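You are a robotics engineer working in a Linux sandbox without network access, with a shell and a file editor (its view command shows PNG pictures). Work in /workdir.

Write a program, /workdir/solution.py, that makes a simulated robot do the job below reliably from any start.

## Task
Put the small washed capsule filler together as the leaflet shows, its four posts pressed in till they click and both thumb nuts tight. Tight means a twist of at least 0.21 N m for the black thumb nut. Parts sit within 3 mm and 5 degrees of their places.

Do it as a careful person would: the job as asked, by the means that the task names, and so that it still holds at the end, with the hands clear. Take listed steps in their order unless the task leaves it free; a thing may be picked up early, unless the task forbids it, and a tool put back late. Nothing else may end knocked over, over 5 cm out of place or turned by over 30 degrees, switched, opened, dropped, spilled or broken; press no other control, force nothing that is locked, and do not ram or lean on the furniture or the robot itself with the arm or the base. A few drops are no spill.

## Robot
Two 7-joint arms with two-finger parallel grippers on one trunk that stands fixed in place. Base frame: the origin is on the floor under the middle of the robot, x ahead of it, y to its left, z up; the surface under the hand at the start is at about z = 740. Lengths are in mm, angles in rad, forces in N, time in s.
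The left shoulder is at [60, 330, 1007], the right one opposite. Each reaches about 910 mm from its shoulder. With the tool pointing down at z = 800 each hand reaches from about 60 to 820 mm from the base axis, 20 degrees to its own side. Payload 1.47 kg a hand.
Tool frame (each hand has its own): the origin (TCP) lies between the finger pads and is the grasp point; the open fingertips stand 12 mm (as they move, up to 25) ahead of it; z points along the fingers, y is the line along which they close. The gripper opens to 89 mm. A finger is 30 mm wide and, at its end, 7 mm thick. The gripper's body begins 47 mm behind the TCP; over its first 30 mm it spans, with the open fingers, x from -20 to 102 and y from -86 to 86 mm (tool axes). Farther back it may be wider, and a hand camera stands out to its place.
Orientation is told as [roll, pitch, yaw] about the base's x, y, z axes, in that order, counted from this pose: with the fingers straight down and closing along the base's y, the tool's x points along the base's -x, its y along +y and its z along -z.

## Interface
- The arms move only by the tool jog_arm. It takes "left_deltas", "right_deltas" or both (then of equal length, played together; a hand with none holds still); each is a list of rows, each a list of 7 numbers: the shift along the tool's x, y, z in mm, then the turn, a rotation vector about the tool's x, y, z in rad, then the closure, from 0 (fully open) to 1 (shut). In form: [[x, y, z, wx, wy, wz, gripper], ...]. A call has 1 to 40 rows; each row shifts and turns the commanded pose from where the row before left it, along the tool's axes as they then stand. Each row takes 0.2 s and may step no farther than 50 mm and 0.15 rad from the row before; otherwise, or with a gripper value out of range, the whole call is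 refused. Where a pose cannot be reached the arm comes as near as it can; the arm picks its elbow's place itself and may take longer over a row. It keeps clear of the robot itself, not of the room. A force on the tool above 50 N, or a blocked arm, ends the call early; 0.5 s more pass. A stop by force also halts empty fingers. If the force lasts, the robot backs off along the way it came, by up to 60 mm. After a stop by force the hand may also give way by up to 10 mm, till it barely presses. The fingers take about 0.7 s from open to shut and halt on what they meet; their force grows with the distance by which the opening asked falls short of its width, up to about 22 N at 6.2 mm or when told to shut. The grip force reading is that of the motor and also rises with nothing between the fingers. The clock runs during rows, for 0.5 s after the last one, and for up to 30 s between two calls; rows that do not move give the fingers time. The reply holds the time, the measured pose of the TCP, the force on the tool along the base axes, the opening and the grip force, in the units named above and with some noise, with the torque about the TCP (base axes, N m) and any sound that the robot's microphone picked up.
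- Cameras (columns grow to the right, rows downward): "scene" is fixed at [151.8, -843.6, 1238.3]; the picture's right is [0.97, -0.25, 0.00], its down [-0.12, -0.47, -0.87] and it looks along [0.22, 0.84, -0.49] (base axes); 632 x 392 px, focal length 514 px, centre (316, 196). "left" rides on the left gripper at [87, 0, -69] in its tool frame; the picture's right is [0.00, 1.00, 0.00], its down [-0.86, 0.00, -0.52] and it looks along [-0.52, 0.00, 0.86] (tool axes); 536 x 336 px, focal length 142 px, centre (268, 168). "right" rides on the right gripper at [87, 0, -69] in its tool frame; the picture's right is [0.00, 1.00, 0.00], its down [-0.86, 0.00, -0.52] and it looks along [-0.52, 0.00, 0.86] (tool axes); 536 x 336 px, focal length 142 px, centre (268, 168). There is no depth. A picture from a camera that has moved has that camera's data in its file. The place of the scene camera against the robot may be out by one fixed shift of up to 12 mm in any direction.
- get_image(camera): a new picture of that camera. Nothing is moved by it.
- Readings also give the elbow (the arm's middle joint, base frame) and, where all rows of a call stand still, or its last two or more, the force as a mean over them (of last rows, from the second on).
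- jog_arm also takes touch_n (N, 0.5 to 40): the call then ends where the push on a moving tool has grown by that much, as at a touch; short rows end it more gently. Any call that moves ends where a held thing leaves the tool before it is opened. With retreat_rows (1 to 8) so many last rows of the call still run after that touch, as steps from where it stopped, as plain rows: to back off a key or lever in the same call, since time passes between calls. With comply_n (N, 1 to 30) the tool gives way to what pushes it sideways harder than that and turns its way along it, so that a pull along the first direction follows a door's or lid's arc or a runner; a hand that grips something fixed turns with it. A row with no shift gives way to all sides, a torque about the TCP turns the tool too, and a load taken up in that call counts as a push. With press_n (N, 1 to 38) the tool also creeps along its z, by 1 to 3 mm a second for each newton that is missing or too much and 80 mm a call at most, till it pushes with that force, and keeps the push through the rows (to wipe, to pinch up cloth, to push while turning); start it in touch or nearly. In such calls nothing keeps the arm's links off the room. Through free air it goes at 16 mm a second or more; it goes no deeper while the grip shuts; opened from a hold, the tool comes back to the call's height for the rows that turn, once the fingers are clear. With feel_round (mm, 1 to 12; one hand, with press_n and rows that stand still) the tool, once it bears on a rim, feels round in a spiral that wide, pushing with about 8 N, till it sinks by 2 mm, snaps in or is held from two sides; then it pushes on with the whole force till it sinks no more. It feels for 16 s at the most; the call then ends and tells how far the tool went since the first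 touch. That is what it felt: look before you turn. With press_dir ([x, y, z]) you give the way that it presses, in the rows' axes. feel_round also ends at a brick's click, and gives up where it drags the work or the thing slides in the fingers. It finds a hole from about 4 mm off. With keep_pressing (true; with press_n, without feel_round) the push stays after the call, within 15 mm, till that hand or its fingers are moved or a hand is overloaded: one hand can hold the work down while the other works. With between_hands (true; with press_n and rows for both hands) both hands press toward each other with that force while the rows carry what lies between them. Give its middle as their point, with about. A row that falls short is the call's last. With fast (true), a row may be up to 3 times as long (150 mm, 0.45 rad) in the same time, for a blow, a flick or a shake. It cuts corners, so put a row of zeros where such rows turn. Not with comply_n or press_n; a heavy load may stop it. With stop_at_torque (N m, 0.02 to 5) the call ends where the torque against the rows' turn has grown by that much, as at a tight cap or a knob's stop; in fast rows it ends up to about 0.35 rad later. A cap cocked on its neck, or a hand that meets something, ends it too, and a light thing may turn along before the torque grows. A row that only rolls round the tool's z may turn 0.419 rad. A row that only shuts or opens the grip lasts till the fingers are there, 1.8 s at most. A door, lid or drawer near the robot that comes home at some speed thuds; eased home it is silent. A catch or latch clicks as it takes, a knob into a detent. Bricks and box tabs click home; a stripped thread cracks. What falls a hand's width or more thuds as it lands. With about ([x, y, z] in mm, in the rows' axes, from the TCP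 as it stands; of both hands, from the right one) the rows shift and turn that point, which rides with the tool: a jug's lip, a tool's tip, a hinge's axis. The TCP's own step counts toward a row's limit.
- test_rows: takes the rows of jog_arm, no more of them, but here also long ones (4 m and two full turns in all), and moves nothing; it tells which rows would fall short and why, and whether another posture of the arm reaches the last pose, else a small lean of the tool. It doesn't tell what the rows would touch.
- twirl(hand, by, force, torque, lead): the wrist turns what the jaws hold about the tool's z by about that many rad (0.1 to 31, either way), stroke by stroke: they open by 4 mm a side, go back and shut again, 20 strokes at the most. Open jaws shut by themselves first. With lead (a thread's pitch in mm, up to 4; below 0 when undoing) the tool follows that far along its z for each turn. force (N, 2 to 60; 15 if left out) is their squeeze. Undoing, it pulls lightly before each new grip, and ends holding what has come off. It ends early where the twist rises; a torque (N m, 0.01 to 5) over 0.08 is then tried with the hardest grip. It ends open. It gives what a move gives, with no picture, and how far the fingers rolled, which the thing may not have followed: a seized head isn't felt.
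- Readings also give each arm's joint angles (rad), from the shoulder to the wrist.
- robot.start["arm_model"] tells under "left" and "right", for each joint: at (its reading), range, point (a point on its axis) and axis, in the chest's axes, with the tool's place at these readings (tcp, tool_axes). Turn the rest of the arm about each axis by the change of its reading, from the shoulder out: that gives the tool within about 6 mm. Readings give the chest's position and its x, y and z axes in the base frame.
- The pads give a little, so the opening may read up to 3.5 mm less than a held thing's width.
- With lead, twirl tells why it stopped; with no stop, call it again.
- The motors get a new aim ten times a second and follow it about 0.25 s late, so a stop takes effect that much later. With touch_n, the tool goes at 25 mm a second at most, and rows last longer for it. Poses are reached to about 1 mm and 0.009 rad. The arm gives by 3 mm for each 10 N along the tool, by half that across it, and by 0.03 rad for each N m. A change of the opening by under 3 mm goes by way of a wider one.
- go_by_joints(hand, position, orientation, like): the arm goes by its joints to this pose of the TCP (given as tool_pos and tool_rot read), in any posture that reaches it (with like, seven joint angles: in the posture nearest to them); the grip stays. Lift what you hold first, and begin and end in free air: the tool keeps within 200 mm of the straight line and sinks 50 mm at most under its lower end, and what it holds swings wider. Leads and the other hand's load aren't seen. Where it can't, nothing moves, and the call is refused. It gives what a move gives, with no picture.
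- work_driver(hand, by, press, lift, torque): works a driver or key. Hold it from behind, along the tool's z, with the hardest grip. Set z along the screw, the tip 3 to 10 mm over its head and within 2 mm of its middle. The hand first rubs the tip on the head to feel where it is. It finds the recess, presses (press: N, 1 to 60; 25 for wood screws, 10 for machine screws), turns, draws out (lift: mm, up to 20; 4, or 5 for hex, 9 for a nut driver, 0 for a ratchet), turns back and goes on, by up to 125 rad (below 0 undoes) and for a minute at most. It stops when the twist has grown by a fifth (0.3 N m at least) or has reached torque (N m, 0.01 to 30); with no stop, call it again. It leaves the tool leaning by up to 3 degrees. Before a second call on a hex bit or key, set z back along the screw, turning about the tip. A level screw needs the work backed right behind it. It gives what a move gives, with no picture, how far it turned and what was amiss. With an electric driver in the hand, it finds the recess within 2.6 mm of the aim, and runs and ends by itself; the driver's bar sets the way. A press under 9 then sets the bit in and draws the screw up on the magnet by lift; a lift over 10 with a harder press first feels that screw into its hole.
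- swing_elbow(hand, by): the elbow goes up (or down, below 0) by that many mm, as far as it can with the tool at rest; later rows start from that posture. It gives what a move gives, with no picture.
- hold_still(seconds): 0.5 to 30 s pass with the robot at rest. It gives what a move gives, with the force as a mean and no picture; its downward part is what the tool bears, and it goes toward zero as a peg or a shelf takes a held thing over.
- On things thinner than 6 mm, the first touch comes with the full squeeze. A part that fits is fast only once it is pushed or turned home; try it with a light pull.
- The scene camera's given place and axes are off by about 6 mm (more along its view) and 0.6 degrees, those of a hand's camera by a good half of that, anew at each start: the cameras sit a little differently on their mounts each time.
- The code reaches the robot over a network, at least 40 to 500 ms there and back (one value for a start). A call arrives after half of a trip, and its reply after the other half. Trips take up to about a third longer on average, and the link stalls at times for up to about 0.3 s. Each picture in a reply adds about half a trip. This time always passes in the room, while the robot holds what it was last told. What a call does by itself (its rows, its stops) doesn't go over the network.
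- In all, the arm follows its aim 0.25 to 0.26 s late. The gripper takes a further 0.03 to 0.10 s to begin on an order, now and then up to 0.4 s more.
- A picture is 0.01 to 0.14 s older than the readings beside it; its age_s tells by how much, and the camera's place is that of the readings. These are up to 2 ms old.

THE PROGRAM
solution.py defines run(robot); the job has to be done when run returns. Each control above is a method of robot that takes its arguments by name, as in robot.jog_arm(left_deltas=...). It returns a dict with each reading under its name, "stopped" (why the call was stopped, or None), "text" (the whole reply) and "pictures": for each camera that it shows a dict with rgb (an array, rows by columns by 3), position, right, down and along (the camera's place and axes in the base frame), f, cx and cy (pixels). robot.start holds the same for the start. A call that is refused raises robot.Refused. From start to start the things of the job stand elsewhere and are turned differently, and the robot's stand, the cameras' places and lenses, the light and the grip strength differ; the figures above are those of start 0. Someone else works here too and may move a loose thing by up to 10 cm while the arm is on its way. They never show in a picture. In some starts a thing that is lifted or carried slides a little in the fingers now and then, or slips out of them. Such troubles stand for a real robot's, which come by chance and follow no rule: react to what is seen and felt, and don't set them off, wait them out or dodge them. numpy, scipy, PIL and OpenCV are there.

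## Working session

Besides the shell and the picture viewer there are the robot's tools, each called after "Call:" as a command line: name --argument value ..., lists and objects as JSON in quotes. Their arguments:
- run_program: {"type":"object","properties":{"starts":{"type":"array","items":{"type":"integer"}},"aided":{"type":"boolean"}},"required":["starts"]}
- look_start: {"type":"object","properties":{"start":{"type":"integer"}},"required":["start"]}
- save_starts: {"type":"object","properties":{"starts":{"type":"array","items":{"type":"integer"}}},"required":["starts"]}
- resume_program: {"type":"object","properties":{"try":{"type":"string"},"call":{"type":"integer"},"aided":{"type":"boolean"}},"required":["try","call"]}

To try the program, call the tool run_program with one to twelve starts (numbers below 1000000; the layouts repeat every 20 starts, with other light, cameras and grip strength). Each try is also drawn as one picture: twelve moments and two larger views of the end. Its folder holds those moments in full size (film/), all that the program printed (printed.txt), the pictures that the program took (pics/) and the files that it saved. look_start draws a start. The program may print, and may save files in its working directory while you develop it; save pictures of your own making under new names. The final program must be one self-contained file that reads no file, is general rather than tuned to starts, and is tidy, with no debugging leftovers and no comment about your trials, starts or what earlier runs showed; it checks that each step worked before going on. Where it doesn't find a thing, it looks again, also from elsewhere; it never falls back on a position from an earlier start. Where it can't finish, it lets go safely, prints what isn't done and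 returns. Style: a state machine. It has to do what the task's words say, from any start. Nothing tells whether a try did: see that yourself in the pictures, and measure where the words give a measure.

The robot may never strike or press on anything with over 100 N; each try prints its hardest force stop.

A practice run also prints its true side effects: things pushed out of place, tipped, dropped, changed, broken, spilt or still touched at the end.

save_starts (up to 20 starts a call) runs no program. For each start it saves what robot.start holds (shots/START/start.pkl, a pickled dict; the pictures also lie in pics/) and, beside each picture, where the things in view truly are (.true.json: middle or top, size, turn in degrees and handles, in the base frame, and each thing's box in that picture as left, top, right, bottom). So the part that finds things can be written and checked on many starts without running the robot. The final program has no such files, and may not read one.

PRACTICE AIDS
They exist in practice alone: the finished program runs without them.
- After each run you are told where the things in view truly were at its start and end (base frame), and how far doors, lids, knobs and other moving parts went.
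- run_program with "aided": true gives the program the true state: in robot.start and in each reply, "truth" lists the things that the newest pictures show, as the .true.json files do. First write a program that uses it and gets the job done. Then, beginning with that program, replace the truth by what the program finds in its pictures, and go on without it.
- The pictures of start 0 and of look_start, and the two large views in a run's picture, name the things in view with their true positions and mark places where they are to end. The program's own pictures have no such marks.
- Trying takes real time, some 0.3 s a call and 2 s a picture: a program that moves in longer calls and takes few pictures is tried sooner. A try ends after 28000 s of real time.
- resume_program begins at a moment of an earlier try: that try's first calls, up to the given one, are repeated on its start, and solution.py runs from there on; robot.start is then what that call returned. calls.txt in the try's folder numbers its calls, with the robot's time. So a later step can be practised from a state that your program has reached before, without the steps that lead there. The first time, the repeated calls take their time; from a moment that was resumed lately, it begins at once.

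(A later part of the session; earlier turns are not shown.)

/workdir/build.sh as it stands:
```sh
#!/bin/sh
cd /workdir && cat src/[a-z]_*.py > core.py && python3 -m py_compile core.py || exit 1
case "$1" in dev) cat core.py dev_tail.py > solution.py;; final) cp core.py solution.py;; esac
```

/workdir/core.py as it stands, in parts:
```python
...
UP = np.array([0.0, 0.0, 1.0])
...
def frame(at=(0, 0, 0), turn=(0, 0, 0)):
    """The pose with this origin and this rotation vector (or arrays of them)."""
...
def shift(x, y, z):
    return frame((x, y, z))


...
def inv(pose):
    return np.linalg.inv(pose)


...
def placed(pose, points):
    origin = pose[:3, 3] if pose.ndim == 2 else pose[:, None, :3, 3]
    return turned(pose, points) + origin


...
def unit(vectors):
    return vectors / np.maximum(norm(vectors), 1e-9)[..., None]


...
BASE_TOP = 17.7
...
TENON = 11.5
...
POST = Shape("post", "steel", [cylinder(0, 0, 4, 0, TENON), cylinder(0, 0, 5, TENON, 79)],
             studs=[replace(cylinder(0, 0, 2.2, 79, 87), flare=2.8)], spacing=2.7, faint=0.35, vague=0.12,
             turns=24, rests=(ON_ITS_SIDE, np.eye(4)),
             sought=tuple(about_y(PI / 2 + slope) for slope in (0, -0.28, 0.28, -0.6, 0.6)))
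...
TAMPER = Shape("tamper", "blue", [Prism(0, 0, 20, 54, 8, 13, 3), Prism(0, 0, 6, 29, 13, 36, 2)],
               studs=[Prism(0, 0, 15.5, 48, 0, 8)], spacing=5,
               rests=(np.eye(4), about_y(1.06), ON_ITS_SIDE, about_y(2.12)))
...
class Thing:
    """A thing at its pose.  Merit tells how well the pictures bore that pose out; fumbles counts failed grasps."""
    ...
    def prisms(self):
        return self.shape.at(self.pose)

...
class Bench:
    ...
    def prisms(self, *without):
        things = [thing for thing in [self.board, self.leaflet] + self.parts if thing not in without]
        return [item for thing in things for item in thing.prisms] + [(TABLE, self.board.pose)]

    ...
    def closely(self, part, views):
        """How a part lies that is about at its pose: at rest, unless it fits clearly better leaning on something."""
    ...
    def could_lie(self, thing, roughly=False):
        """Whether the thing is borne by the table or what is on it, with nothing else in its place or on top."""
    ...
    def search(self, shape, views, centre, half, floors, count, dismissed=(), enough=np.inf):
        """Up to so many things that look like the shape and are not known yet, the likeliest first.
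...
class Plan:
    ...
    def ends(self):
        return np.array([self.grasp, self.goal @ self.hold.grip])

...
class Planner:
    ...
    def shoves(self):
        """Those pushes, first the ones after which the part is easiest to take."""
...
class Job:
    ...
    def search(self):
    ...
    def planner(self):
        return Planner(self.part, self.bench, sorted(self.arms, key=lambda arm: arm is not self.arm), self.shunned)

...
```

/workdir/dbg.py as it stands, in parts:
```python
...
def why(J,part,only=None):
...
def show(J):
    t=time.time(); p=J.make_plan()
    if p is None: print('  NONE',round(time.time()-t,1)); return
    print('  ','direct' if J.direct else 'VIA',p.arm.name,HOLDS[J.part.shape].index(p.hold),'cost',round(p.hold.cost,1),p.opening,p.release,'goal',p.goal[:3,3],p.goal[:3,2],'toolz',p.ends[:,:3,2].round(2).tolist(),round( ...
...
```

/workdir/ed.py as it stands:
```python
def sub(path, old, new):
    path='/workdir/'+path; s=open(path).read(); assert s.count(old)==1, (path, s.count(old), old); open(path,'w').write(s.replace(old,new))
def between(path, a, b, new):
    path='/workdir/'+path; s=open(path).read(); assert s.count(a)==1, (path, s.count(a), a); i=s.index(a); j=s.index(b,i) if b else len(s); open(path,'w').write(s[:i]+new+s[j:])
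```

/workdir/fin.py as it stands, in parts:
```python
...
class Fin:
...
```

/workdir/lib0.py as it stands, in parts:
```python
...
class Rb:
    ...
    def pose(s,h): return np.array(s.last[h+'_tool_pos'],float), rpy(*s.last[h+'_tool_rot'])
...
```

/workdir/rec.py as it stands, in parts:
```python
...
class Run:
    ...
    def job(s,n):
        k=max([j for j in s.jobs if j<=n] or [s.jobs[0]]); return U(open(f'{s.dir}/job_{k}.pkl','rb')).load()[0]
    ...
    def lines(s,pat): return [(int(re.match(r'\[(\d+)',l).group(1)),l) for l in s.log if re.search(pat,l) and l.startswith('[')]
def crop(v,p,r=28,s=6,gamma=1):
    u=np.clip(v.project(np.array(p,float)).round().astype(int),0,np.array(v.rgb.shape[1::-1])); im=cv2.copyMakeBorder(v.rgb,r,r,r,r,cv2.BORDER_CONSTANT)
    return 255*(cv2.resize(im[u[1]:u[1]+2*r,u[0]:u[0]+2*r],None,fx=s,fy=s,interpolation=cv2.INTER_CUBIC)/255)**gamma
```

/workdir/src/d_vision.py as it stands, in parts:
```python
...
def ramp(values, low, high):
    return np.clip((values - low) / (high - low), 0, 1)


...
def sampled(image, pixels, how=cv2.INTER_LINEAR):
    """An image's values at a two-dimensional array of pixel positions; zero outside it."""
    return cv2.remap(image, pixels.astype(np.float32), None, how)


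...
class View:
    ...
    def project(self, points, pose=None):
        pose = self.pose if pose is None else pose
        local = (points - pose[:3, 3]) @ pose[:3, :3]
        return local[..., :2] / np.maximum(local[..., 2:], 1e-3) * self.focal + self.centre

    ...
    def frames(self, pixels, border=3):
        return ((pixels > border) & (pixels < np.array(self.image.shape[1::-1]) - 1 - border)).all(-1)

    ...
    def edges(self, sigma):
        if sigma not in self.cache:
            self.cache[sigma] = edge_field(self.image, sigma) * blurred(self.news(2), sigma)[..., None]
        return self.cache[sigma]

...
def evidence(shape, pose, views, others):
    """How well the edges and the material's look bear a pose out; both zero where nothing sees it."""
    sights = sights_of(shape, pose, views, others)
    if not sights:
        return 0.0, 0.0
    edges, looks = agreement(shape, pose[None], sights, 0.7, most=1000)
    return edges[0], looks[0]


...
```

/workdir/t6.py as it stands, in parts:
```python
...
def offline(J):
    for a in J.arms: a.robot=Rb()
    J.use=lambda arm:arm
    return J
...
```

```bash
cd /workdir && python3 - <<'EOF'
from ed import *
sub('src/d_vision.py','''    return edges[0], looks[0]
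''','''    return edges[0], looks[0] + (0.5 * gleam(pose, sights) if shape is POST else 0)


def gleam(pose, sights):
    """From 0 to 1, how clearly a bright streak runs along a post's shaft, as it does on polished steel."""
    streaks = []
    for view in (sight.view for sight in sights):
        across = np.outer(np.arange(-7.5, 8, 0.5), unit(np.cross(pose[:3, 2], view.eye - pose[:3, 3])))
        pixels = view.project(placed(pose, np.outer(np.linspace(14, 76, 16), UP))[:, None] + across)
        if view.frames(pixels.reshape(-1, 2)).mean() > 0.9:
            white = sampled(view.image, pixels).min(-1) + 8
            ridge = white[:, 8:-8] - np.maximum(white[:, :-16], white[:, 16:])
            streaks.append(ramp(np.percentile(ridge, 35, axis=0).max() / np.median(white), 0.15, 0.7))
    return sum(streaks) / max(len(streaks), 2)
''')
EOF
./build.sh final && awk 'length>120{print FILENAME":"FNR}' src/*.py
cat > b_.py <<'EOF'
from fin import *
from dbg import *
t=time.time()
F=Fin('041_start314',(435.5,10.5)); B=F.bench
base=B.parts[0]; B.parts=[p for p in B.parts if p.shape not in (POST,TAMPER)]+[Thing(POST,base.pose@shift(x,y,BASE_TOP-TENON)) for x,y in [(18,70),(-18,70),(18,-70)]]
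ns=eval(sys.argv[1]); V=[F.view(n,40) for n in ns]
def say(k,s): print(k,s.middle,round(s.merit,2),s.pose[:3,2],'ev',np.round(evidence(POST,s.pose,V,B.prisms()),2),B.could_lie(s),round(time.time()-t))
if len(sys.argv)>2:
    d=unit(np.array((.56,.81,.17))); c=[Thing(POST,shift(437,-155,763)@frame(turn=unit(np.cross(UP,d))*np.arccos(d[2]))@shift(0,0,-43.5))]
    s=B.closely(c[0],V); say('closely',s)
    R=Run('035_start149'); J=offline(R.job(R.lines('APPROACH post')[0][0])); w=J.bench.board.pose@inv(B.board.pose)
    B.board.pose=w@B.board.pose; B.leaflet=J.bench.leaflet
    for p in B.parts+[s]: p.pose=w@p.pose
    J.bench=B; J.base=base; B.parts.append(s); J.part=s; J.place=J.steps[0][1]; print(J.place.pose[:3,3],s.middle); p=show(J)
    if not p: why(J,s); print([x.ends[:,:3,3].round().tolist() for x in J.planner().shoves()[:2]])
else:
    for s in B.search(POST,V,(440,-120,757),(100,100),[752.,770.],4): say('cand',s)
EOF
(OMP_NUM_THREADS=1 timeout 100 python3 -u b_.py "[305,308,311,314,316]" x > o1.txt 2>&1 &  OMP_NUM_THREADS=1 timeout 100 python3 -u b_.py "[278,281,288,291,285]" > o2.txt 2>&1; wait); cat o1.txt o2.txt
```

```text
left [6, 10, 13, 17, 20] [335.6   10.19 764.01]
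right [25, 29, 33, 36, 40] [335.52  11.01 763.98]
closely [ 435.93 -157.24  756.91] 0.41 [0.54 0.84 0.  ] ev [0.1  0.52] True 28
[-18.  -70.    6.2] [ 385.5  -207.54  756.91]
  NONE 6.1
     True -1.7 42 [11, 21, 15] [358, -211, 774]
     True -2.0 29 [-30, -18, -47] [444, -150, 793]
     True -2.8 34 [11, -8, 18] [398, -203, 760]
     True -2.8 16 [105, 14, -73] [465, -111, 802]
     True -2.8 8 [-11, 8, 18] [398, -203, 760]
[]
left [6, 10, 13, 17, 20] [335.6   10.19 764.01]
right [25, 29, 33, 36, 40] [335.52  11.01 763.98]
cand [ 415.25 -201.51  779.74] 0.4 [ 0.01 -0.99 -0.1 ] ev [0.19 0.21] True 32
cand [ 342.58 -155.16  781.78] 0.39 [-0.08  0.99  0.11] ev [0.2  0.18] True 32
cand [ 415.78 -140.73  774.72] 0.36 [ 0.03  1.   -0.  ] ev [0.17 0.19] True 32
cand [436.17 -27.11 788.12] 0.26 [-0.02  0.57  0.82] ev [0.08 0.17] True 32
```

```bash
cd /workdir && ./build.sh final && (python3 -m pyflakes solution.py 2>&1 | head -5); grep -n "\] \* (" solution.py | cut -c1-150; cp solution.py /tmp/solution_043.py && rm -rf /tmp/src_bak_043 && cp -r src /tmp/src_bak_043
```

```text
python3.13: No module named pyflakes
505:        return pixels, along[..., ::-1] * (1, -1)
780:        for where, layers, values in ((points, slice(0, 2), doubled(ways[:, :2] * (1, -1)) / len(points)),
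803:    return level, (points[seen], unit(ways[seen] * (1, 1, 0)), placed(pose, shape.bulk), halo)
2159:        off = (inv(arm.pose) @ grasp)[:3, 3] * (1, 1, plan.hold not in PINCHES)
2456:        left = [place.shape.name for place in self.places if not place.part] + ["tightening"] * (not self.nuts_tight)
```

Call:
run_program --starts '[320,321,322,323,324,325,326,327,328,329]'

```text
start 320: the program ran to its end; ended at 1563 s after 978 calls; force stops 0; side effects: none; picture: runs/043_start320/film.png
truly, at the start (base frame, mm): coil spring middle [447.0, -358.0, 750.0], turned -159.0 degrees; coil spring middle [452.0, -269.0, 762.0], turned 39.0 degrees; coil spring middle [574.0, -269.0, 750.0], turned -166.0 degrees; coil spring middle [344.0, 12.0, 762.0], turned -73.0 degrees; ejector plate middle [537.0, 313.0, 760.0], turned -17.0 degrees; long hole plate middle [285.0, 10.0, 770.0], turned -90.0 degrees; small middle plate middle [275.0, 235.0, 768.0], turned -90.0 degrees; small capping plate middle [377.0, 235.0, 769.0], turned -90.0 degrees; small guard frame middle [344.0, -374.0, 752.0], turned -135.0 degrees; steel washer middle [447.0, -155.0, 761.0], turned -90.0 degrees; steel washer middle [447.0, -195.0, 761.0], turned -90.0 degrees; small blue tamper middle [510.0, -215.0, 770.0], turned -90.0 degrees; white scraper card middle [525.0, 10.0, 779.0], turned -90.0 degrees; guide post middle [345.0, -155.0, 795.0], turned -90.0 degrees; guide post middle [345.0, -195.0, 795.0], turned -90.0 degrees; guide post middle [345.0, -235.0, 795.0], turned -90.0 degrees
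truly, at the end (base frame, mm): coil spring middle [425.0, -59.0, 785.0], turned -116.0 degrees; coil spring middle [426.0, 80.0, 785.0], turned 115.0 degrees; coil spring middle [460.0, -60.0, 785.0], turned 148.0 degrees; coil spring middle [462.0, 79.0, 785.0], turned -43.0 degrees; ejector plate middle [443.0, 10.0, 778.0], turned -90.0 degrees; long hole plate middle [443.0, 10.0, 801.0], turned -91.0 degrees; small middle plate middle [443.0, 10.0, 811.0], turned -90.0 degrees; small capping plate middle [443.0, 10.0, 820.0], turned -90.0 degrees; small guard frame middle [442.0, 9.0, 831.0], turned -90.0 degrees; steel washer middle [444.0, 122.0, 807.0], turned -47.0 degrees; steel washer middle [442.0, -102.0, 808.0], turned -92.0 degrees; small blue tamper middle [442.0, 9.0, 835.0], turned -90.0 degrees; white scraper card middle [396.0, 10.0, 797.0], turned -90.0 degrees; guide post middle [462.0, 80.0, 802.0], turned -76.0 degrees; guide post middle [426.0, 80.0, 802.0], turned -60.0 degrees; guide post middle [460.0, -60.0, 802.0], turned -75.0 degrees
post in place
post in place
post in place
post in place
ejector plate in place
spring in place
spring in place
spring in place
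spring in place
long plate in place
washer in place
washer in place
thumb nut in place
thumb nut in place
thumb nuts tight
middle plate in place
capping plate in place
guard frame in place
scraper card in place
tamper in place
the filler is together

start 321: the program ran to its end; ended at 1299 s after 899 calls; force stops 0; side effects: none; picture: runs/043_start321/film.png
truly, at the start (base frame, mm): coil spring middle [199.0, -177.0, 750.0], turned -77.0 degrees; coil spring middle [383.0, -323.0, 750.0], turned -165.0 degrees; coil spring middle [600.0, -201.0, 750.0], turned 17.0 degrees; coil spring middle [505.0, -266.0, 750.0], turned -138.0 degrees; ejector plate middle [480.0, 285.0, 772.0], turned -90.0 degrees; long hole plate middle [285.0, 60.0, 770.0], turned -90.0 degrees; small middle plate middle [275.0, 285.0, 768.0], turned -90.0 degrees; small capping plate middle [377.0, 285.0, 769.0], turned -90.0 degrees; small guard frame middle [270.0, -165.0, 770.0], turned -90.0 degrees; steel washer middle [447.0, -105.0, 761.0], turned -90.0 degrees; steel washer middle [447.0, -145.0, 761.0], turned -90.0 degrees; small blue tamper middle [510.0, -165.0, 770.0], turned -90.0 degrees; white scraper card middle [525.0, 60.0, 779.0], turned -90.0 degrees; guide post middle [345.0, -105.0, 795.0], turned -90.0 degrees; guide post middle [345.0, -145.0, 795.0], turned -90.0 degrees; guide post middle [345.0, -185.0, 795.0], turned -90.0 degrees
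truly, at the end (base frame, mm): coil spring middle [426.0, -9.0, 785.0], turned -120.0 degrees; ejector plate middle [445.0, 60.0, 778.0], turned -90.0 degrees; long hole plate middle [444.0, 61.0, 801.0], turned -90.0 degrees; small middle plate middle [444.0, 61.0, 811.0], turned -90.0 degrees; small capping plate middle [445.0, 61.0, 820.0], turned -90.0 degrees; small guard frame middle [444.0, 60.0, 831.0], turned -90.0 degrees; small blue tamper middle [444.0, 60.0, 835.0], turned -90.0 degrees; white scraper card middle [395.0, 59.0, 797.0], turned -90.0 degrees; guide post middle [462.0, 130.0, 802.0], turned -75.0 degrees; guide post middle [426.0, 130.0, 802.0], turned -61.0 degrees; guide post middle [426.0, -10.0, 802.0], turned -59.0 degrees; black thumb nut middle [444.0, -52.0, 816.0], turned -139.0 degrees; black thumb nut middle [445.0, 172.0, 816.0], turned -83.0 degrees; divider middle [565.0, -550.0, 774.0], turned 0.0 degrees; slotted block middle [565.0, -550.0, 750.0], turned 0.0 degrees; cloth tray middle [325.0, -775.0, 762.0], turned -90.0 degrees
post in place
post in place
post in place
post in place
ejector plate in place
spring in place
spring in place
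spring in place
spring in place
long plate in place
washer in place
washer in place
thumb nut in place
thumb nut in place
thumb nuts tight
middle plate in place
capping plate in place
guard frame in place
scraper card in place
tamper in place
the filler is together

start 322: the program ran to its end; ended at 1151 s after 533 calls; force stops 0; side effects: none; picture: runs/043_start322/film.png
truly, at the start (base frame, mm): coil spring middle [397.0, -145.0, 762.0], turned 139.0 degrees; coil spring middle [351.0, 29.0, 762.0], turned -5.0 degrees; coil spring middle [396.0, -243.0, 762.0], turned 149.0 degrees; coil spring middle [443.0, -274.0, 750.0], turned 144.0 degrees; ejector plate middle [534.0, 357.0, 760.0], turned -32.0 degrees; long hole plate middle [285.0, 60.0, 770.0], turned -90.0 degrees; small middle plate middle [275.0, 285.0, 768.0], turned -90.0 degrees; small capping plate middle [377.0, 285.0, 769.0], turned -90.0 degrees; small guard frame middle [270.0, -165.0, 770.0], turned -90.0 degrees; steel washer middle [447.0, -105.0, 761.0], turned -90.0 degrees; steel washer middle [447.0, -145.0, 761.0], turned -90.0 degrees; small blue tamper middle [540.0, -77.0, 770.0], turned 81.0 degrees; white scraper card middle [525.0, 60.0, 779.0], turned -90.0 degrees; guide post middle [345.0, -105.0, 795.0], turned -90.0 degrees; guide post middle [345.0, -145.0, 795.0], turned -90.0 degrees; guide post middle [345.0, -185.0, 795.0], turned -90.0 degrees
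truly, at the end (base frame, mm): coil spring middle [397.0, -145.0, 762.0], turned 139.0 degrees; coil spring middle [319.0, 25.0, 763.0], turned -16.0 degrees; coil spring middle [396.0, -243.0, 762.0], turned 149.0 degrees; coil spring middle [443.0, -274.0, 750.0], turned 144.0 degrees; ejector plate middle [356.0, 52.0, 760.0], turned -91.0 degrees; long hole plate middle [284.0, 60.0, 770.0], turned -91.0 degrees; small middle plate middle [275.0, 285.0, 768.0], turned -90.0 degrees; small capping plate middle [377.0, 286.0, 769.0], turned -90.0 degrees; small guard frame middle [270.0, -165.0, 770.0], turned -90.0 degrees; steel washer middle [447.0, -105.0, 761.0], turned -90.0 degrees; steel washer middle [447.0, -145.0, 761.0], turned -90.0 degrees; small blue tamper middle [540.0, -77.0, 770.0], turned 81.0 degrees; white scraper card middle [525.0, 60.0, 779.0], turned -90.0 degrees; guide post middle [474.0, 131.0, 802.0], turned -74.0 degrees; guide post middle [438.0, 131.0, 802.0], turned -90.0 degrees; guide post middle [475.0, -9.0, 802.0], turned -82.0 degrees
post in place
post in place
post in place
post in place
carry: the ejector plate left the fingers
approach: the ejector plate cannot be taken as it lies
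approach: the ejector plate cannot be taken as it lies
approach: the ejector plate cannot be taken as it lies
approach: the ejector plate cannot be taken as it lies
approach: the ejector plate cannot be taken as it lies
approach: the ejector plate cannot be taken as it lies
approach: the ejector plate cannot be taken as it lies
approach: the ejector plate cannot be taken as it lies
not done: ejector plate, spring, spring, spring, spring, long plate, washer, washer, thumb nut, thumb nut, middle plate, capping plate, guard frame, scraper card, tamper, tightening

start 323: the program ran to its end; ended at 1420 s after 958 calls; force stops 0; side effects: none; picture: runs/043_start323/film.png
truly, at the start (base frame, mm): coil spring middle [559.0, -339.0, 750.0], turned 25.0 degrees; coil spring middle [641.0, -109.0, 762.0], turned -37.0 degrees; coil spring middle [295.0, -34.0, 750.0], turned -1.0 degrees; coil spring middle [456.0, -338.0, 750.0], turned -166.0 degrees; ejector plate middle [580.0, 235.0, 772.0], turned -90.0 degrees; long hole plate middle [385.0, 10.0, 770.0], turned -90.0 degrees; small middle plate middle [375.0, 235.0, 768.0], turned -90.0 degrees; small capping plate middle [477.0, 235.0, 769.0], turned -90.0 degrees; small guard frame middle [370.0, -215.0, 770.0], turned -90.0 degrees; steel washer middle [547.0, -155.0, 761.0], turned -90.0 degrees; steel washer middle [547.0, -195.0, 761.0], turned -90.0 degrees; small blue tamper middle [610.0, -215.0, 770.0], turned -90.0 degrees; white scraper card middle [625.0, 10.0, 779.0], turned -90.0 degrees; guide post middle [445.0, -155.0, 795.0], turned -90.0 degrees; guide post middle [445.0, -195.0, 795.0], turned -90.0 degrees; guide post middle [445.0, -235.0, 795.0], turned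 -90.0 degrees
truly, at the end (base frame, mm): ejector plate middle [545.0, 8.0, 778.0], turned -90.0 degrees; long hole plate middle [545.0, 8.0, 801.0], turned -90.0 degrees; small middle plate middle [544.0, 9.0, 811.0], turned -90.0 degrees; small capping plate middle [545.0, 8.0, 820.0], turned -90.0 degrees; small guard frame middle [545.0, 8.0, 831.0], turned -90.0 degrees; small blue tamper middle [546.0, 9.0, 835.0], turned -91.0 degrees; white scraper card middle [498.0, 7.0, 797.0], turned -89.0 degrees; guide post middle [563.0, 78.0, 802.0], turned -75.0 degrees; guide post middle [527.0, 78.0, 802.0], turned -60.0 degrees; guide post middle [563.0, -62.0, 802.0], turned -75.0 degrees; guide post middle [527.0, -62.0, 802.0], turned -60.0 degrees; black thumb nut middle [545.0, 120.0, 816.0], turned 93.0 degrees; black thumb nut middle [544.0, -104.0, 816.0], turned 170.0 degrees; green t-shirt middle [471.0, 750.0, 770.0], its own corners (two of the hem, then the upper outer ends) [[370.0, 766.0, 746.0], [514.0, 832.0, 753.0], [512.0, 805.0, 745.0], [391.0, 709.0, 745.0]], the middle of its top edge [505.0, 731.0, 754.0], 22% lying open; divider middle [665.0, -600.0, 774.0], turned 0.0 degrees; cloth tray middle [425.0, -825.0, 762.0], turned -90.0 degrees
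post in place
post in place
post in place
post in place
ejector plate in place
spring in place
spring in place
spring in place
spring in place
long plate in place
washer in place
washer in place
thumb nut in place
thumb nut in place
thumb nuts tight
middle plate in place
capping plate in place
guard frame in place
scraper card in place
tamper in place
the filler is together

start 324: the program ran to its end; ended at 1684 s after 940 calls; force stops 0; side effects: none; picture: runs/043_start324/film.png
truly, at the start (base frame, mm): coil spring middle [446.0, 144.0, 762.0], turned 118.0 degrees; coil spring middle [312.0, 201.0, 747.0], turned 93.0 degrees; coil spring middle [508.0, -47.0, 762.0], turned 48.0 degrees; coil spring middle [435.0, -20.0, 762.0], turned -88.0 degrees; ejector plate middle [580.0, 335.0, 772.0], turned -90.0 degrees; long hole plate middle [385.0, 110.0, 770.0], turned -90.0 degrees; small middle plate middle [375.0, 335.0, 768.0], turned -90.0 degrees; small capping plate middle [477.0, 335.0, 769.0], turned -90.0 degrees; small guard frame middle [370.0, -115.0, 770.0], turned -90.0 degrees; small blue tamper middle [610.0, -115.0, 770.0], turned -90.0 degrees; white scraper card middle [625.0, 110.0, 779.0], turned -90.0 degrees; guide post middle [445.0, -55.0, 795.0], turned -90.0 degrees; guide post middle [445.0, -95.0, 795.0], turned -90.0 degrees; guide post middle [445.0, -135.0, 795.0], turned -90.0 degrees; guide post middle [445.0, -175.0, 795.0], turned -90.0 degrees; black thumb nut middle [299.0, -131.0, 748.0], turned 2.0 degrees
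truly, at the end (base frame, mm): coil spring middle [526.0, 182.0, 785.0], turned -179.0 degrees; coil spring middle [526.0, 42.0, 785.0], turned -134.0 degrees; ejector plate middle [544.0, 112.0, 778.0], turned -90.0 degrees; long hole plate middle [544.0, 112.0, 801.0], turned -90.0 degrees; small middle plate middle [544.0, 112.0, 811.0], turned -90.0 degrees; small capping plate middle [544.0, 112.0, 820.0], turned -90.0 degrees; small guard frame middle [544.0, 112.0, 831.0], turned -90.0 degrees; small blue tamper middle [543.0, 112.0, 835.0], turned -90.0 degrees; white scraper card middle [497.0, 111.0, 797.0], turned -90.0 degrees; guide post middle [562.0, 182.0, 802.0], turned -60.0 degrees; guide post middle [526.0, 182.0, 802.0], turned -91.0 degrees; black thumb nut middle [545.0, 224.0, 816.0], turned -21.0 degrees; cloth tray middle [425.0, -725.0, 762.0], turned -90.0 degrees; divider middle [665.0, -500.0, 774.0], turned 0.0 degrees; slotted block middle [665.0, -500.0, 750.0], turned 0.0 degrees
post in place
post in place
post in place
post in place
ejector plate in place
spring in place
spring in place
spring in place
spring in place
long plate in place
washer in place
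washer in place
thumb nut in place
thumb nut in place
thumb nuts tight
middle plate in place
capping plate in place
guard frame in place
scraper card in place
tamper in place
the filler is together

start 325: the program ran to its end; ended at 1696 s after 943 calls; force stops 0; side effects: none; picture: runs/043_start325/film.png
truly, at the start (base frame, mm): coil spring middle [457.0, -102.0, 762.0], turned -122.0 degrees; coil spring middle [478.0, -480.0, 750.0], turned 76.0 degrees; coil spring middle [619.0, -245.0, 762.0], turned 66.0 degrees; ejector plate middle [580.0, 135.0, 772.0], turned -90.0 degrees; long hole plate middle [385.0, -90.0, 770.0], turned -90.0 degrees; small middle plate middle [375.0, 135.0, 768.0], turned -90.0 degrees; small capping plate middle [477.0, 135.0, 769.0], turned -90.0 degrees; small guard frame middle [370.0, -315.0, 770.0], turned -90.0 degrees; steel washer middle [547.0, -295.0, 761.0], turned -90.0 degrees; small blue tamper middle [643.0, -348.0, 770.0], turned 85.0 degrees; white scraper card middle [625.0, -90.0, 779.0], turned -90.0 degrees; guide post middle [445.0, -255.0, 795.0], turned -90.0 degrees; guide post middle [445.0, -295.0, 795.0], turned -90.0 degrees; guide post middle [445.0, -335.0, 795.0], turned -90.0 degrees; guide post middle [445.0, -375.0, 795.0], turned -90.0 degrees; black thumb nut middle [571.0, -477.0, 748.0], turned 31.0 degrees
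truly, at the end (base frame, mm): coil spring middle [562.0, -21.0, 785.0], turned -136.0 degrees; coil spring middle [526.0, -160.0, 785.0], turned -131.0 degrees; ejector plate middle [544.0, -91.0, 778.0], turned -90.0 degrees; long hole plate middle [545.0, -91.0, 801.0], turned -90.0 degrees; small middle plate middle [545.0, -91.0, 811.0], turned -90.0 degrees; small capping plate middle [544.0, -91.0, 820.0], turned -90.0 degrees; small guard frame middle [545.0, -91.0, 831.0], turned -90.0 degrees; small blue tamper middle [546.0, -91.0, 835.0], turned 90.0 degrees; white scraper card middle [497.0, -90.0, 797.0], turned -89.0 degrees; guide post middle [562.0, -161.0, 802.0], turned -79.0 degrees; guide post middle [526.0, -161.0, 802.0], turned -90.0 degrees; guide post middle [562.0, -21.0, 802.0], turned -60.0 degrees; guide post middle [526.0, -21.0, 802.0], turned -60.0 degrees; black thumb nut middle [544.0, -203.0, 816.0], turned 43.0 degrees; green t-shirt middle [471.0, 650.0, 770.0], its own corners (two of the hem, then the upper outer ends) [[370.0, 666.0, 746.0], [514.0, 732.0, 753.0], [512.0, 705.0, 745.0], [391.0, 609.0, 745.0]], the middle of its top edge [505.0, 631.0, 754.0], 22% lying open; washing basket middle [467.0, 775.0, 770.0], turned -90.0 degrees
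post in place
post in place
post in place
post in place
ejector plate in place
spring in place
spring in place
spring in place
spring in place
long plate in place
washer in place
washer in place
thumb nut in place
thumb nut in place
thumb nuts tight
middle plate in place
capping plate in place
guard frame in place
scraper card in place
tamper in place
the filler is together

start 326: the program ran to its end; ended at 1650 s after 1031 calls; force stops 0; side effects: none; picture: runs/043_start326/film.png
truly, at the start (base frame, mm): coil spring middle [360.0, -377.0, 750.0], turned 59.0 degrees; coil spring middle [500.0, -352.0, 762.0], turned -143.0 degrees; coil spring middle [506.0, -403.0, 750.0], turned -40.0 degrees; coil spring middle [278.0, -146.0, 762.0], turned -60.0 degrees; ejector plate middle [530.0, 185.0, 772.0], turned -90.0 degrees; long hole plate middle [335.0, -40.0, 770.0], turned -90.0 degrees; small middle plate middle [325.0, 185.0, 768.0], turned -90.0 degrees; small capping plate middle [427.0, 185.0, 769.0], turned -90.0 degrees; small guard frame middle [320.0, -265.0, 770.0], turned -90.0 degrees; steel washer middle [497.0, -205.0, 761.0], turned -90.0 degrees; steel washer middle [497.0, -245.0, 761.0], turned -90.0 degrees; small blue tamper middle [581.0, -228.0, 770.0], turned -80.0 degrees; white scraper card middle [575.0, -40.0, 779.0], turned -90.0 degrees; guide post middle [395.0, -205.0, 795.0], turned -90.0 degrees; guide post middle [395.0, -245.0, 795.0], turned -90.0 degrees; guide post middle [395.0, -285.0, 795.0], turned -90.0 degrees
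truly, at the end (base frame, mm): coil spring middle [479.0, -110.0, 785.0], turned 176.0 degrees; ejector plate middle [495.0, -40.0, 778.0], turned -89.0 degrees; long hole plate middle [496.0, -40.0, 801.0], turned -89.0 degrees; small middle plate middle [496.0, -40.0, 811.0], turned -89.0 degrees; small capping plate middle [495.0, -40.0, 820.0], turned -89.0 degrees; small guard frame middle [495.0, -40.0, 831.0], turned -89.0 degrees; small blue tamper middle [495.0, -40.0, 835.0], turned -88.0 degrees; white scraper card middle [448.0, -41.0, 797.0], turned -88.0 degrees; guide post middle [515.0, -110.0, 802.0], turned -78.0 degrees; guide post middle [479.0, -111.0, 802.0], turned -74.0 degrees; guide post middle [512.0, 30.0, 802.0], turned -60.0 degrees; guide post middle [476.0, 29.0, 802.0], turned -44.0 degrees; black thumb nut middle [493.0, 72.0, 817.0], turned -121.0 degrees; black thumb nut middle [498.0, -152.0, 816.0], turned -76.0 degrees; divider middle [615.0, -650.0, 774.0], turned 0.0 degrees; slotted block middle [615.0, -650.0, 750.0], turned 0.0 degrees
post in place
post in place
post in place
post in place
ejector plate in place
spring in place
spring in place
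spring in place
spring in place
long plate in place
washer in place
washer in place
thumb nut in place
thumb nut in place
thumb nuts tight
middle plate in place
capping plate in place
guard frame in place
scraper card in place
tamper in place
the filler is together

start 327: the program ran to its end; ended at 2059 s after 1178 calls; force stops 0; side effects: none; picture: runs/043_start327/film.png
truly, at the start (base frame, mm): coil spring middle [358.0, -11.0, 762.0], turned -20.0 degrees; coil spring middle [191.0, 2.0, 750.0], turned -13.0 degrees; coil spring middle [462.0, -269.0, 750.0], turned 10.0 degrees; coil spring middle [339.0, 67.0, 762.0], turned -166.0 degrees; ejector plate middle [480.0, 285.0, 772.0], turned -90.0 degrees; long hole plate middle [285.0, 60.0, 770.0], turned -90.0 degrees; small middle plate middle [275.0, 285.0, 768.0], turned -90.0 degrees; small capping plate middle [377.0, 285.0, 769.0], turned -90.0 degrees; small guard frame middle [270.0, -165.0, 770.0], turned -90.0 degrees; small blue tamper middle [563.0, -257.0, 760.0], turned 71.0 degrees; white scraper card middle [525.0, 60.0, 779.0], turned -90.0 degrees; guide post middle [345.0, -105.0, 795.0], turned -90.0 degrees; guide post middle [345.0, -145.0, 795.0], turned -90.0 degrees; guide post middle [345.0, -185.0, 795.0], turned -90.0 degrees; guide post middle [345.0, -225.0, 795.0], turned -90.0 degrees; black thumb nut middle [339.0, -266.0, 750.0], turned 100.0 degrees
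truly, at the end (base frame, mm): ejector plate middle [444.0, 58.0, 778.0], turned -90.0 degrees; long hole plate middle [444.0, 59.0, 801.0], turned -90.0 degrees; small middle plate middle [444.0, 58.0, 811.0], turned -90.0 degrees; small capping plate middle [444.0, 58.0, 820.0], turned -90.0 degrees; small guard frame middle [444.0, 58.0, 831.0], turned -90.0 degrees; small blue tamper middle [445.0, 60.0, 835.0], turned 90.0 degrees; white scraper card middle [397.0, 60.0, 797.0], turned -89.0 degrees; guide post middle [461.0, 129.0, 802.0], turned -75.0 degrees; guide post middle [425.0, 129.0, 802.0], turned -60.0 degrees; guide post middle [462.0, -11.0, 802.0], turned -75.0 degrees; guide post middle [426.0, -11.0, 802.0], turned -58.0 degrees; black thumb nut middle [444.0, -53.0, 816.0], turned 143.0 degrees; black thumb nut middle [443.0, 171.0, 816.0], turned -179.0 degrees; divider middle [565.0, -550.0, 774.0], turned 0.0 degrees; slotted block middle [565.0, -550.0, 750.0], turned 0.0 degrees; cloth tray middle [325.0, -775.0, 762.0], turned -90.0 degrees
post in place
post in place
post in place
post in place
ejector plate in place
spring in place
spring in place
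approach: the spring cannot be taken as it lies
approach: the spring cannot be taken as it lies
approach: the spring cannot be taken as it lies
approach: the spring cannot be taken as it lies
approach: the spring cannot be taken as it lies
approach: the spring cannot be taken as it lies
approach: the spring cannot be taken as it lies
approach: the spring cannot be taken as it lies
spring in place
spring in place
long plate in place
washer in place
washer in place
thumb nut in place
thumb nut in place
thumb nuts tight
middle plate in place
capping plate in place
guard frame in place
scraper card in place
tamper in place
the filler is together

start 328: the program ran to its end; ended at 1501 s after 1040 calls; force stops 0; side effects: none; picture: runs/043_start328/film.png
truly, at the start (base frame, mm): coil spring middle [377.0, -265.0, 750.0], turned 34.0 degrees; coil spring middle [391.0, -94.0, 762.0], turned 11.0 degrees; coil spring middle [361.0, 40.0, 762.0], turned -24.0 degrees; coil spring middle [198.0, -67.0, 750.0], turned -115.0 degrees; ejector plate middle [480.0, 285.0, 772.0], turned -90.0 degrees; long hole plate middle [285.0, 60.0, 770.0], turned -90.0 degrees; small middle plate middle [275.0, 285.0, 768.0], turned -90.0 degrees; small capping plate middle [377.0, 285.0, 769.0], turned -90.0 degrees; small guard frame middle [270.0, -165.0, 770.0], turned -90.0 degrees; steel washer middle [447.0, -105.0, 761.0], turned -90.0 degrees; steel washer middle [447.0, -145.0, 761.0], turned -90.0 degrees; small blue tamper middle [562.0, -211.0, 766.0], turned -19.0 degrees; white scraper card middle [525.0, 60.0, 779.0], turned -90.0 degrees; guide post middle [345.0, -105.0, 795.0], turned -90.0 degrees; guide post middle [345.0, -145.0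, 795.0], turned -90.0 degrees; guide post middle [345.0, -185.0, 795.0], turned -90.0 degrees
truly, at the end (base frame, mm): coil spring middle [425.0, -11.0, 785.0], turned -70.0 degrees; ejector plate middle [445.0, 58.0, 778.0], turned -91.0 degrees; long hole plate middle [444.0, 57.0, 801.0], turned -91.0 degrees; small middle plate middle [445.0, 57.0, 811.0], turned -91.0 degrees; small capping plate middle [444.0, 57.0, 820.0], turned -91.0 degrees; small guard frame middle [444.0, 58.0, 831.0], turned -91.0 degrees; white scraper card middle [397.0, 58.0, 797.0], turned -90.0 degrees; black thumb nut middle [443.0, -55.0, 816.0], turned -3.0 degrees; divider middle [565.0, -550.0, 774.0], turned 0.0 degrees; slotted block middle [565.0, -550.0, 750.0], turned 0.0 degrees; cloth tray middle [325.0, -775.0, 762.0], turned -90.0 degrees; green t-shirt middle [371.0, 800.0, 770.0], its own corners (two of the hem, then the upper outer ends) [[271.0, 816.0, 746.0], [415.0, 882.0, 753.0], [413.0, 854.0, 745.0], [291.0, 758.0, 745.0]], the middle of its top edge [406.0, 781.0, 754.0], 22% lying open
post in place
post in place
post in place
post in place
ejector plate in place
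spring in place
spring in place
check: the spring does not show in its place
spring in place
spring in place
long plate in place
washer in place
washer in place
thumb nut in place
thumb nut in place
thumb nuts tight
middle plate in place
capping plate in place
guard frame in place
scraper card in place
tamper in place
the filler is together

start 329: the program ran to its end; ended at 2218 s after 1209 calls; force stops 0; side effects: none; picture: runs/043_start329/film.png
truly, at the start (base frame, mm): coil spring middle [211.0, 55.0, 750.0], turned -108.0 degrees; coil spring middle [197.0, -70.0, 750.0], turned 59.0 degrees; coil spring middle [556.0, -18.0, 750.0], turned 13.0 degrees; coil spring middle [367.0, -377.0, 747.0], turned -1.0 degrees; ejector plate middle [480.0, 185.0, 772.0], turned -90.0 degrees; long hole plate middle [285.0, -40.0, 770.0], turned -90.0 degrees; small middle plate middle [275.0, 185.0, 768.0], turned -90.0 degrees; small capping plate middle [377.0, 185.0, 769.0], turned -90.0 degrees; small guard frame middle [270.0, -265.0, 770.0], turned -90.0 degrees; steel washer middle [447.0, -205.0, 761.0], turned -90.0 degrees; steel washer middle [447.0, -245.0, 761.0], turned -90.0 degrees; small blue tamper middle [513.0, -394.0, 758.0], turned 19.0 degrees; white scraper card middle [525.0, -40.0, 779.0], turned -90.0 degrees; guide post middle [345.0, -205.0, 795.0], turned -90.0 degrees; guide post middle [345.0, -245.0, 795.0], turned -90.0 degrees; guide post middle [345.0, -285.0, 795.0], turned -90.0 degrees
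truly, at the end (base frame, mm): coil spring middle [441.0, -112.0, 785.0], turned -79.0 degrees; ejector plate middle [461.0, -43.0, 778.0], turned -93.0 degrees; long hole plate middle [462.0, -43.0, 801.0], turned -93.0 degrees; small middle plate middle [462.0, -43.0, 811.0], turned -93.0 degrees; small capping plate middle [462.0, -43.0, 820.0], turned -93.0 degrees; small guard frame middle [462.0, -42.0, 831.0], turned -93.0 degrees; small blue tamper middle [463.0, -42.0, 835.0], turned 87.0 degrees; white scraper card middle [415.0, -42.0, 797.0], turned -92.0 degrees; guide post middle [477.0, -114.0, 802.0], turned -90.0 degrees; guide post middle [441.0, -112.0, 802.0], turned -78.0 degrees; guide post middle [483.0, 26.0, 802.0], turned -62.0 degrees; guide post middle [447.0, 28.0, 802.0], turned -48.0 degrees; black thumb nut middle [457.0, -155.0, 816.0], turned -66.0 degrees; black thumb nut middle [467.0, 69.0, 816.0], turned 33.0 degrees; green t-shirt middle [371.0, 700.0, 770.0], its own corners (two of the hem, then the upper outer ends) [[270.0, 716.0, 746.0], [414.0, 782.0, 753.0], [412.0, 755.0, 745.0], [291.0, 658.0, 745.0]], the middle of its top edge [405.0, 681.0, 754.0], 22% lying open; divider middle [565.0, -650.0, 774.0], turned 0.0 degrees
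post in place
post in place
post in place
post in place
ejector plate in place
spring in place
spring in place
spring in place
spring in place
long plate in place
washer in place
washer in place
thumb nut in place
carry: the thumb nut left the fingers
thumb nut in place
thumb nuts tight
carry: the middle plate left the fingers
carry: the middle plate left the fingers
approach: the middle plate cannot be taken as it lies
middle plate in place
carry: the capping plate left the fingers
approach: the capping plate cannot be taken as it lies
capping plate in place
guard frame in place
scraper card in place
tamper in place
the filler is together
```

```bash
cd /workdir; cmp solution.py /tmp/solution_043.py && echo same; ls runs/043_start328 runs/043_start328/film runs/043_start322; wc -l solution.py
```

```text
same
runs/043_start322:
calls.txt
film
film.png
pics
printed.txt
solution.py

runs/043_start328:
calls.txt
film
film.png
pics
printed.txt
solution.py

runs/043_start328/film:
00_0s.png
01_49s.png
02_109s.png
03_168s.png
04_239s.png
05_369s.png
06_512s.png
07_754s.png
08_882s.png
09_1085s.png
10_1283s.png
11_1501s.png
2461 solution.py
```

View /workdir/runs/043_start328/film.png

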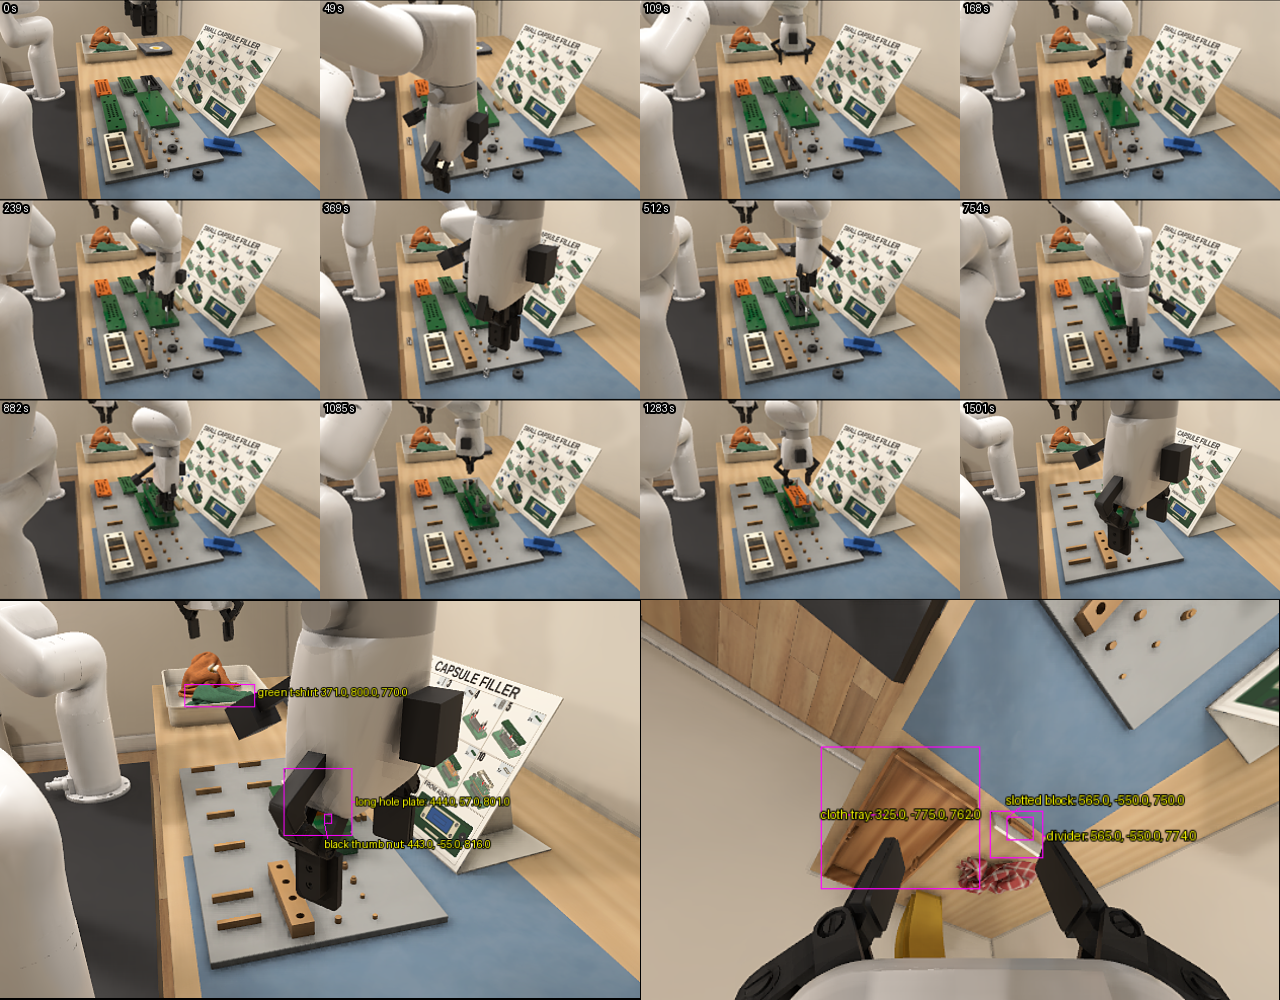

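```bash
cd /workdir; cat runs/043_start328/printed.txt | tail -30; ls runs/043_start328/pics | tail -12; tail -25 runs/043_start328/calls.txt | cut -c1-200
```

```text
post in place
post in place
post in place
post in place
ejector plate in place
spring in place
spring in place
check: the spring does not show in its place
spring in place
spring in place
long plate in place
washer in place
washer in place
thumb nut in place
thumb nut in place
thumb nuts tight
middle plate in place
capping plate in place
guard frame in place
scraper card in place
tamper in place
the filler is together
963_left.json
963_left.png
972_left.json
972_left.png
985_left.json
985_left.png
988_left.json
988_left.png
992_left.json
992_left.png
994_left.json
994_left.png
1016 1463.8 s jog_arm
1017 1466.0 s jog_arm
1018 1466.8 s jog_arm
1019 1468.0 s jog_arm
1020 1469.4 s jog_arm
1021 1473.0 s jog_arm
1022 1474.0 s jog_arm
1023 1474.1 s get_image
1024 1477.1 s jog_arm
1025 1479.8 s jog_arm
1026 1480.7 s jog_arm
1027 1481.5 s jog_arm
1028 1482.3 s jog_arm
1029 1483.1 s jog_arm
1030 1483.9 s jog_arm
1031 1484.7 s jog_arm
1032 1487.9 s jog_arm
1033 1489.6 s jog_arm
1034 1491.2 s jog_arm
1035 1492.0 s jog_arm
1036 1492.2 s get_image
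1037 1492.4 s test_rows
1038 1493.6 s jog_arm
1039 1493.8 s get_image
1040 1501.0 s jog_arm
```

View /workdir/runs/043_start322/film.png

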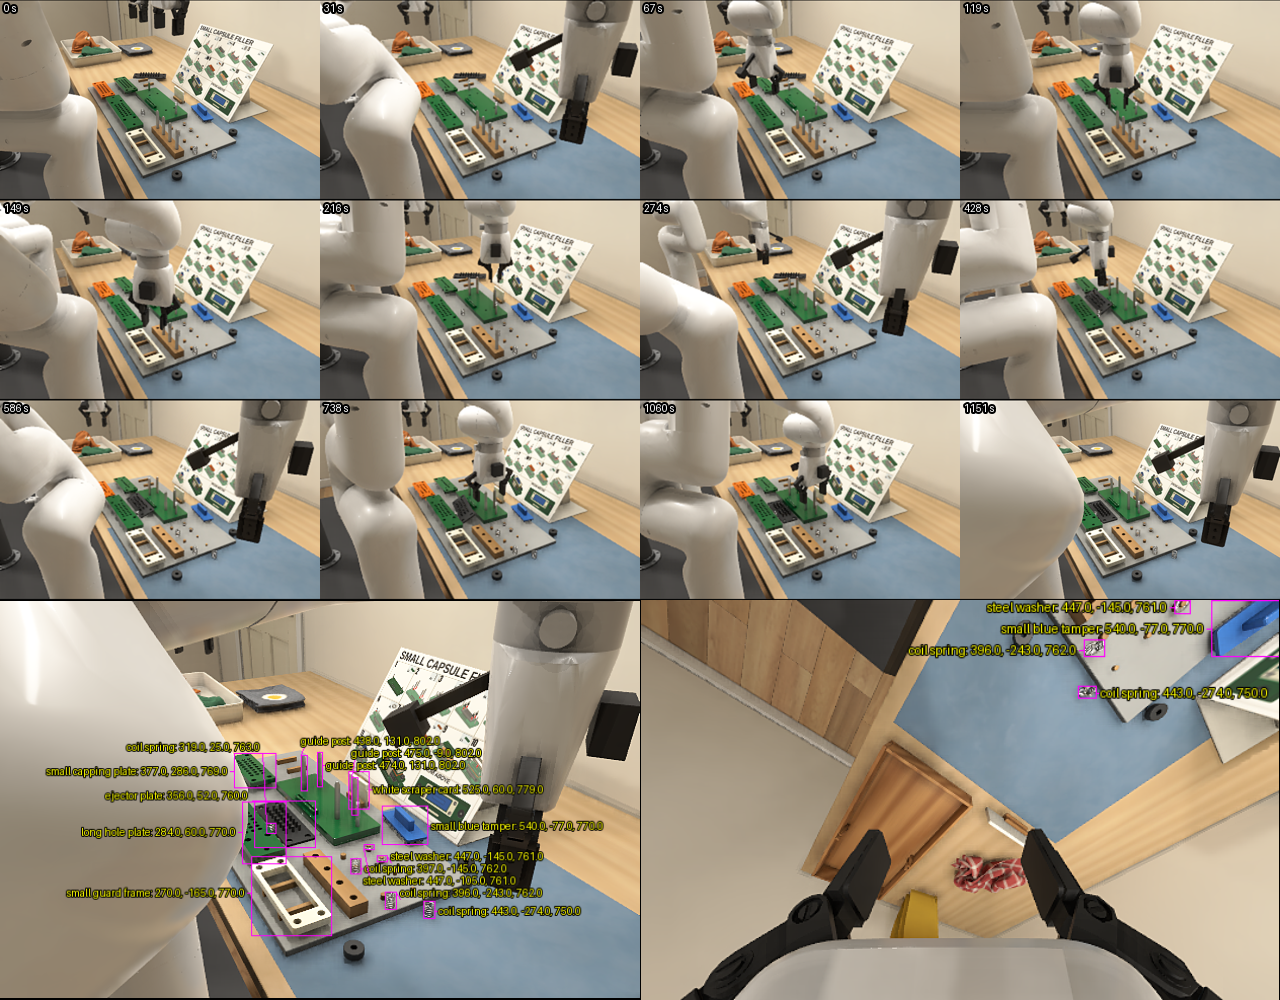

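```bash
cd /workdir; ls runs/043_start328/pics | grep png | sort -n | tail -6; python3 - <<'E'
from PIL import Image
import glob,os
fs=sorted(glob.glob('runs/043_start328/pics/*.png'),key=lambda f:int(os.path.basename(f).split('_')[0]))[-2:]
ims=[Image.open(f).convert('RGB') for f in fs]
W=max(i.width for i in ims)*2;H=sum(i.height for i in ims)*2
o=Image.new('RGB',(W,H));y=0
for i in ims:
    o.paste(i.resize((i.width*2,i.height*2),Image.LANCZOS),(0,y));y+=i.height*2
o.save('/tmp/end328.png');print(fs)
E
```

```text
1067_right.png
1070_right.png
1072_right.png
1084_right.png
1097_right.png
1100_right.png
['runs/043_start328/pics/1097_right.png', 'runs/043_start328/pics/1100_right.png']
```

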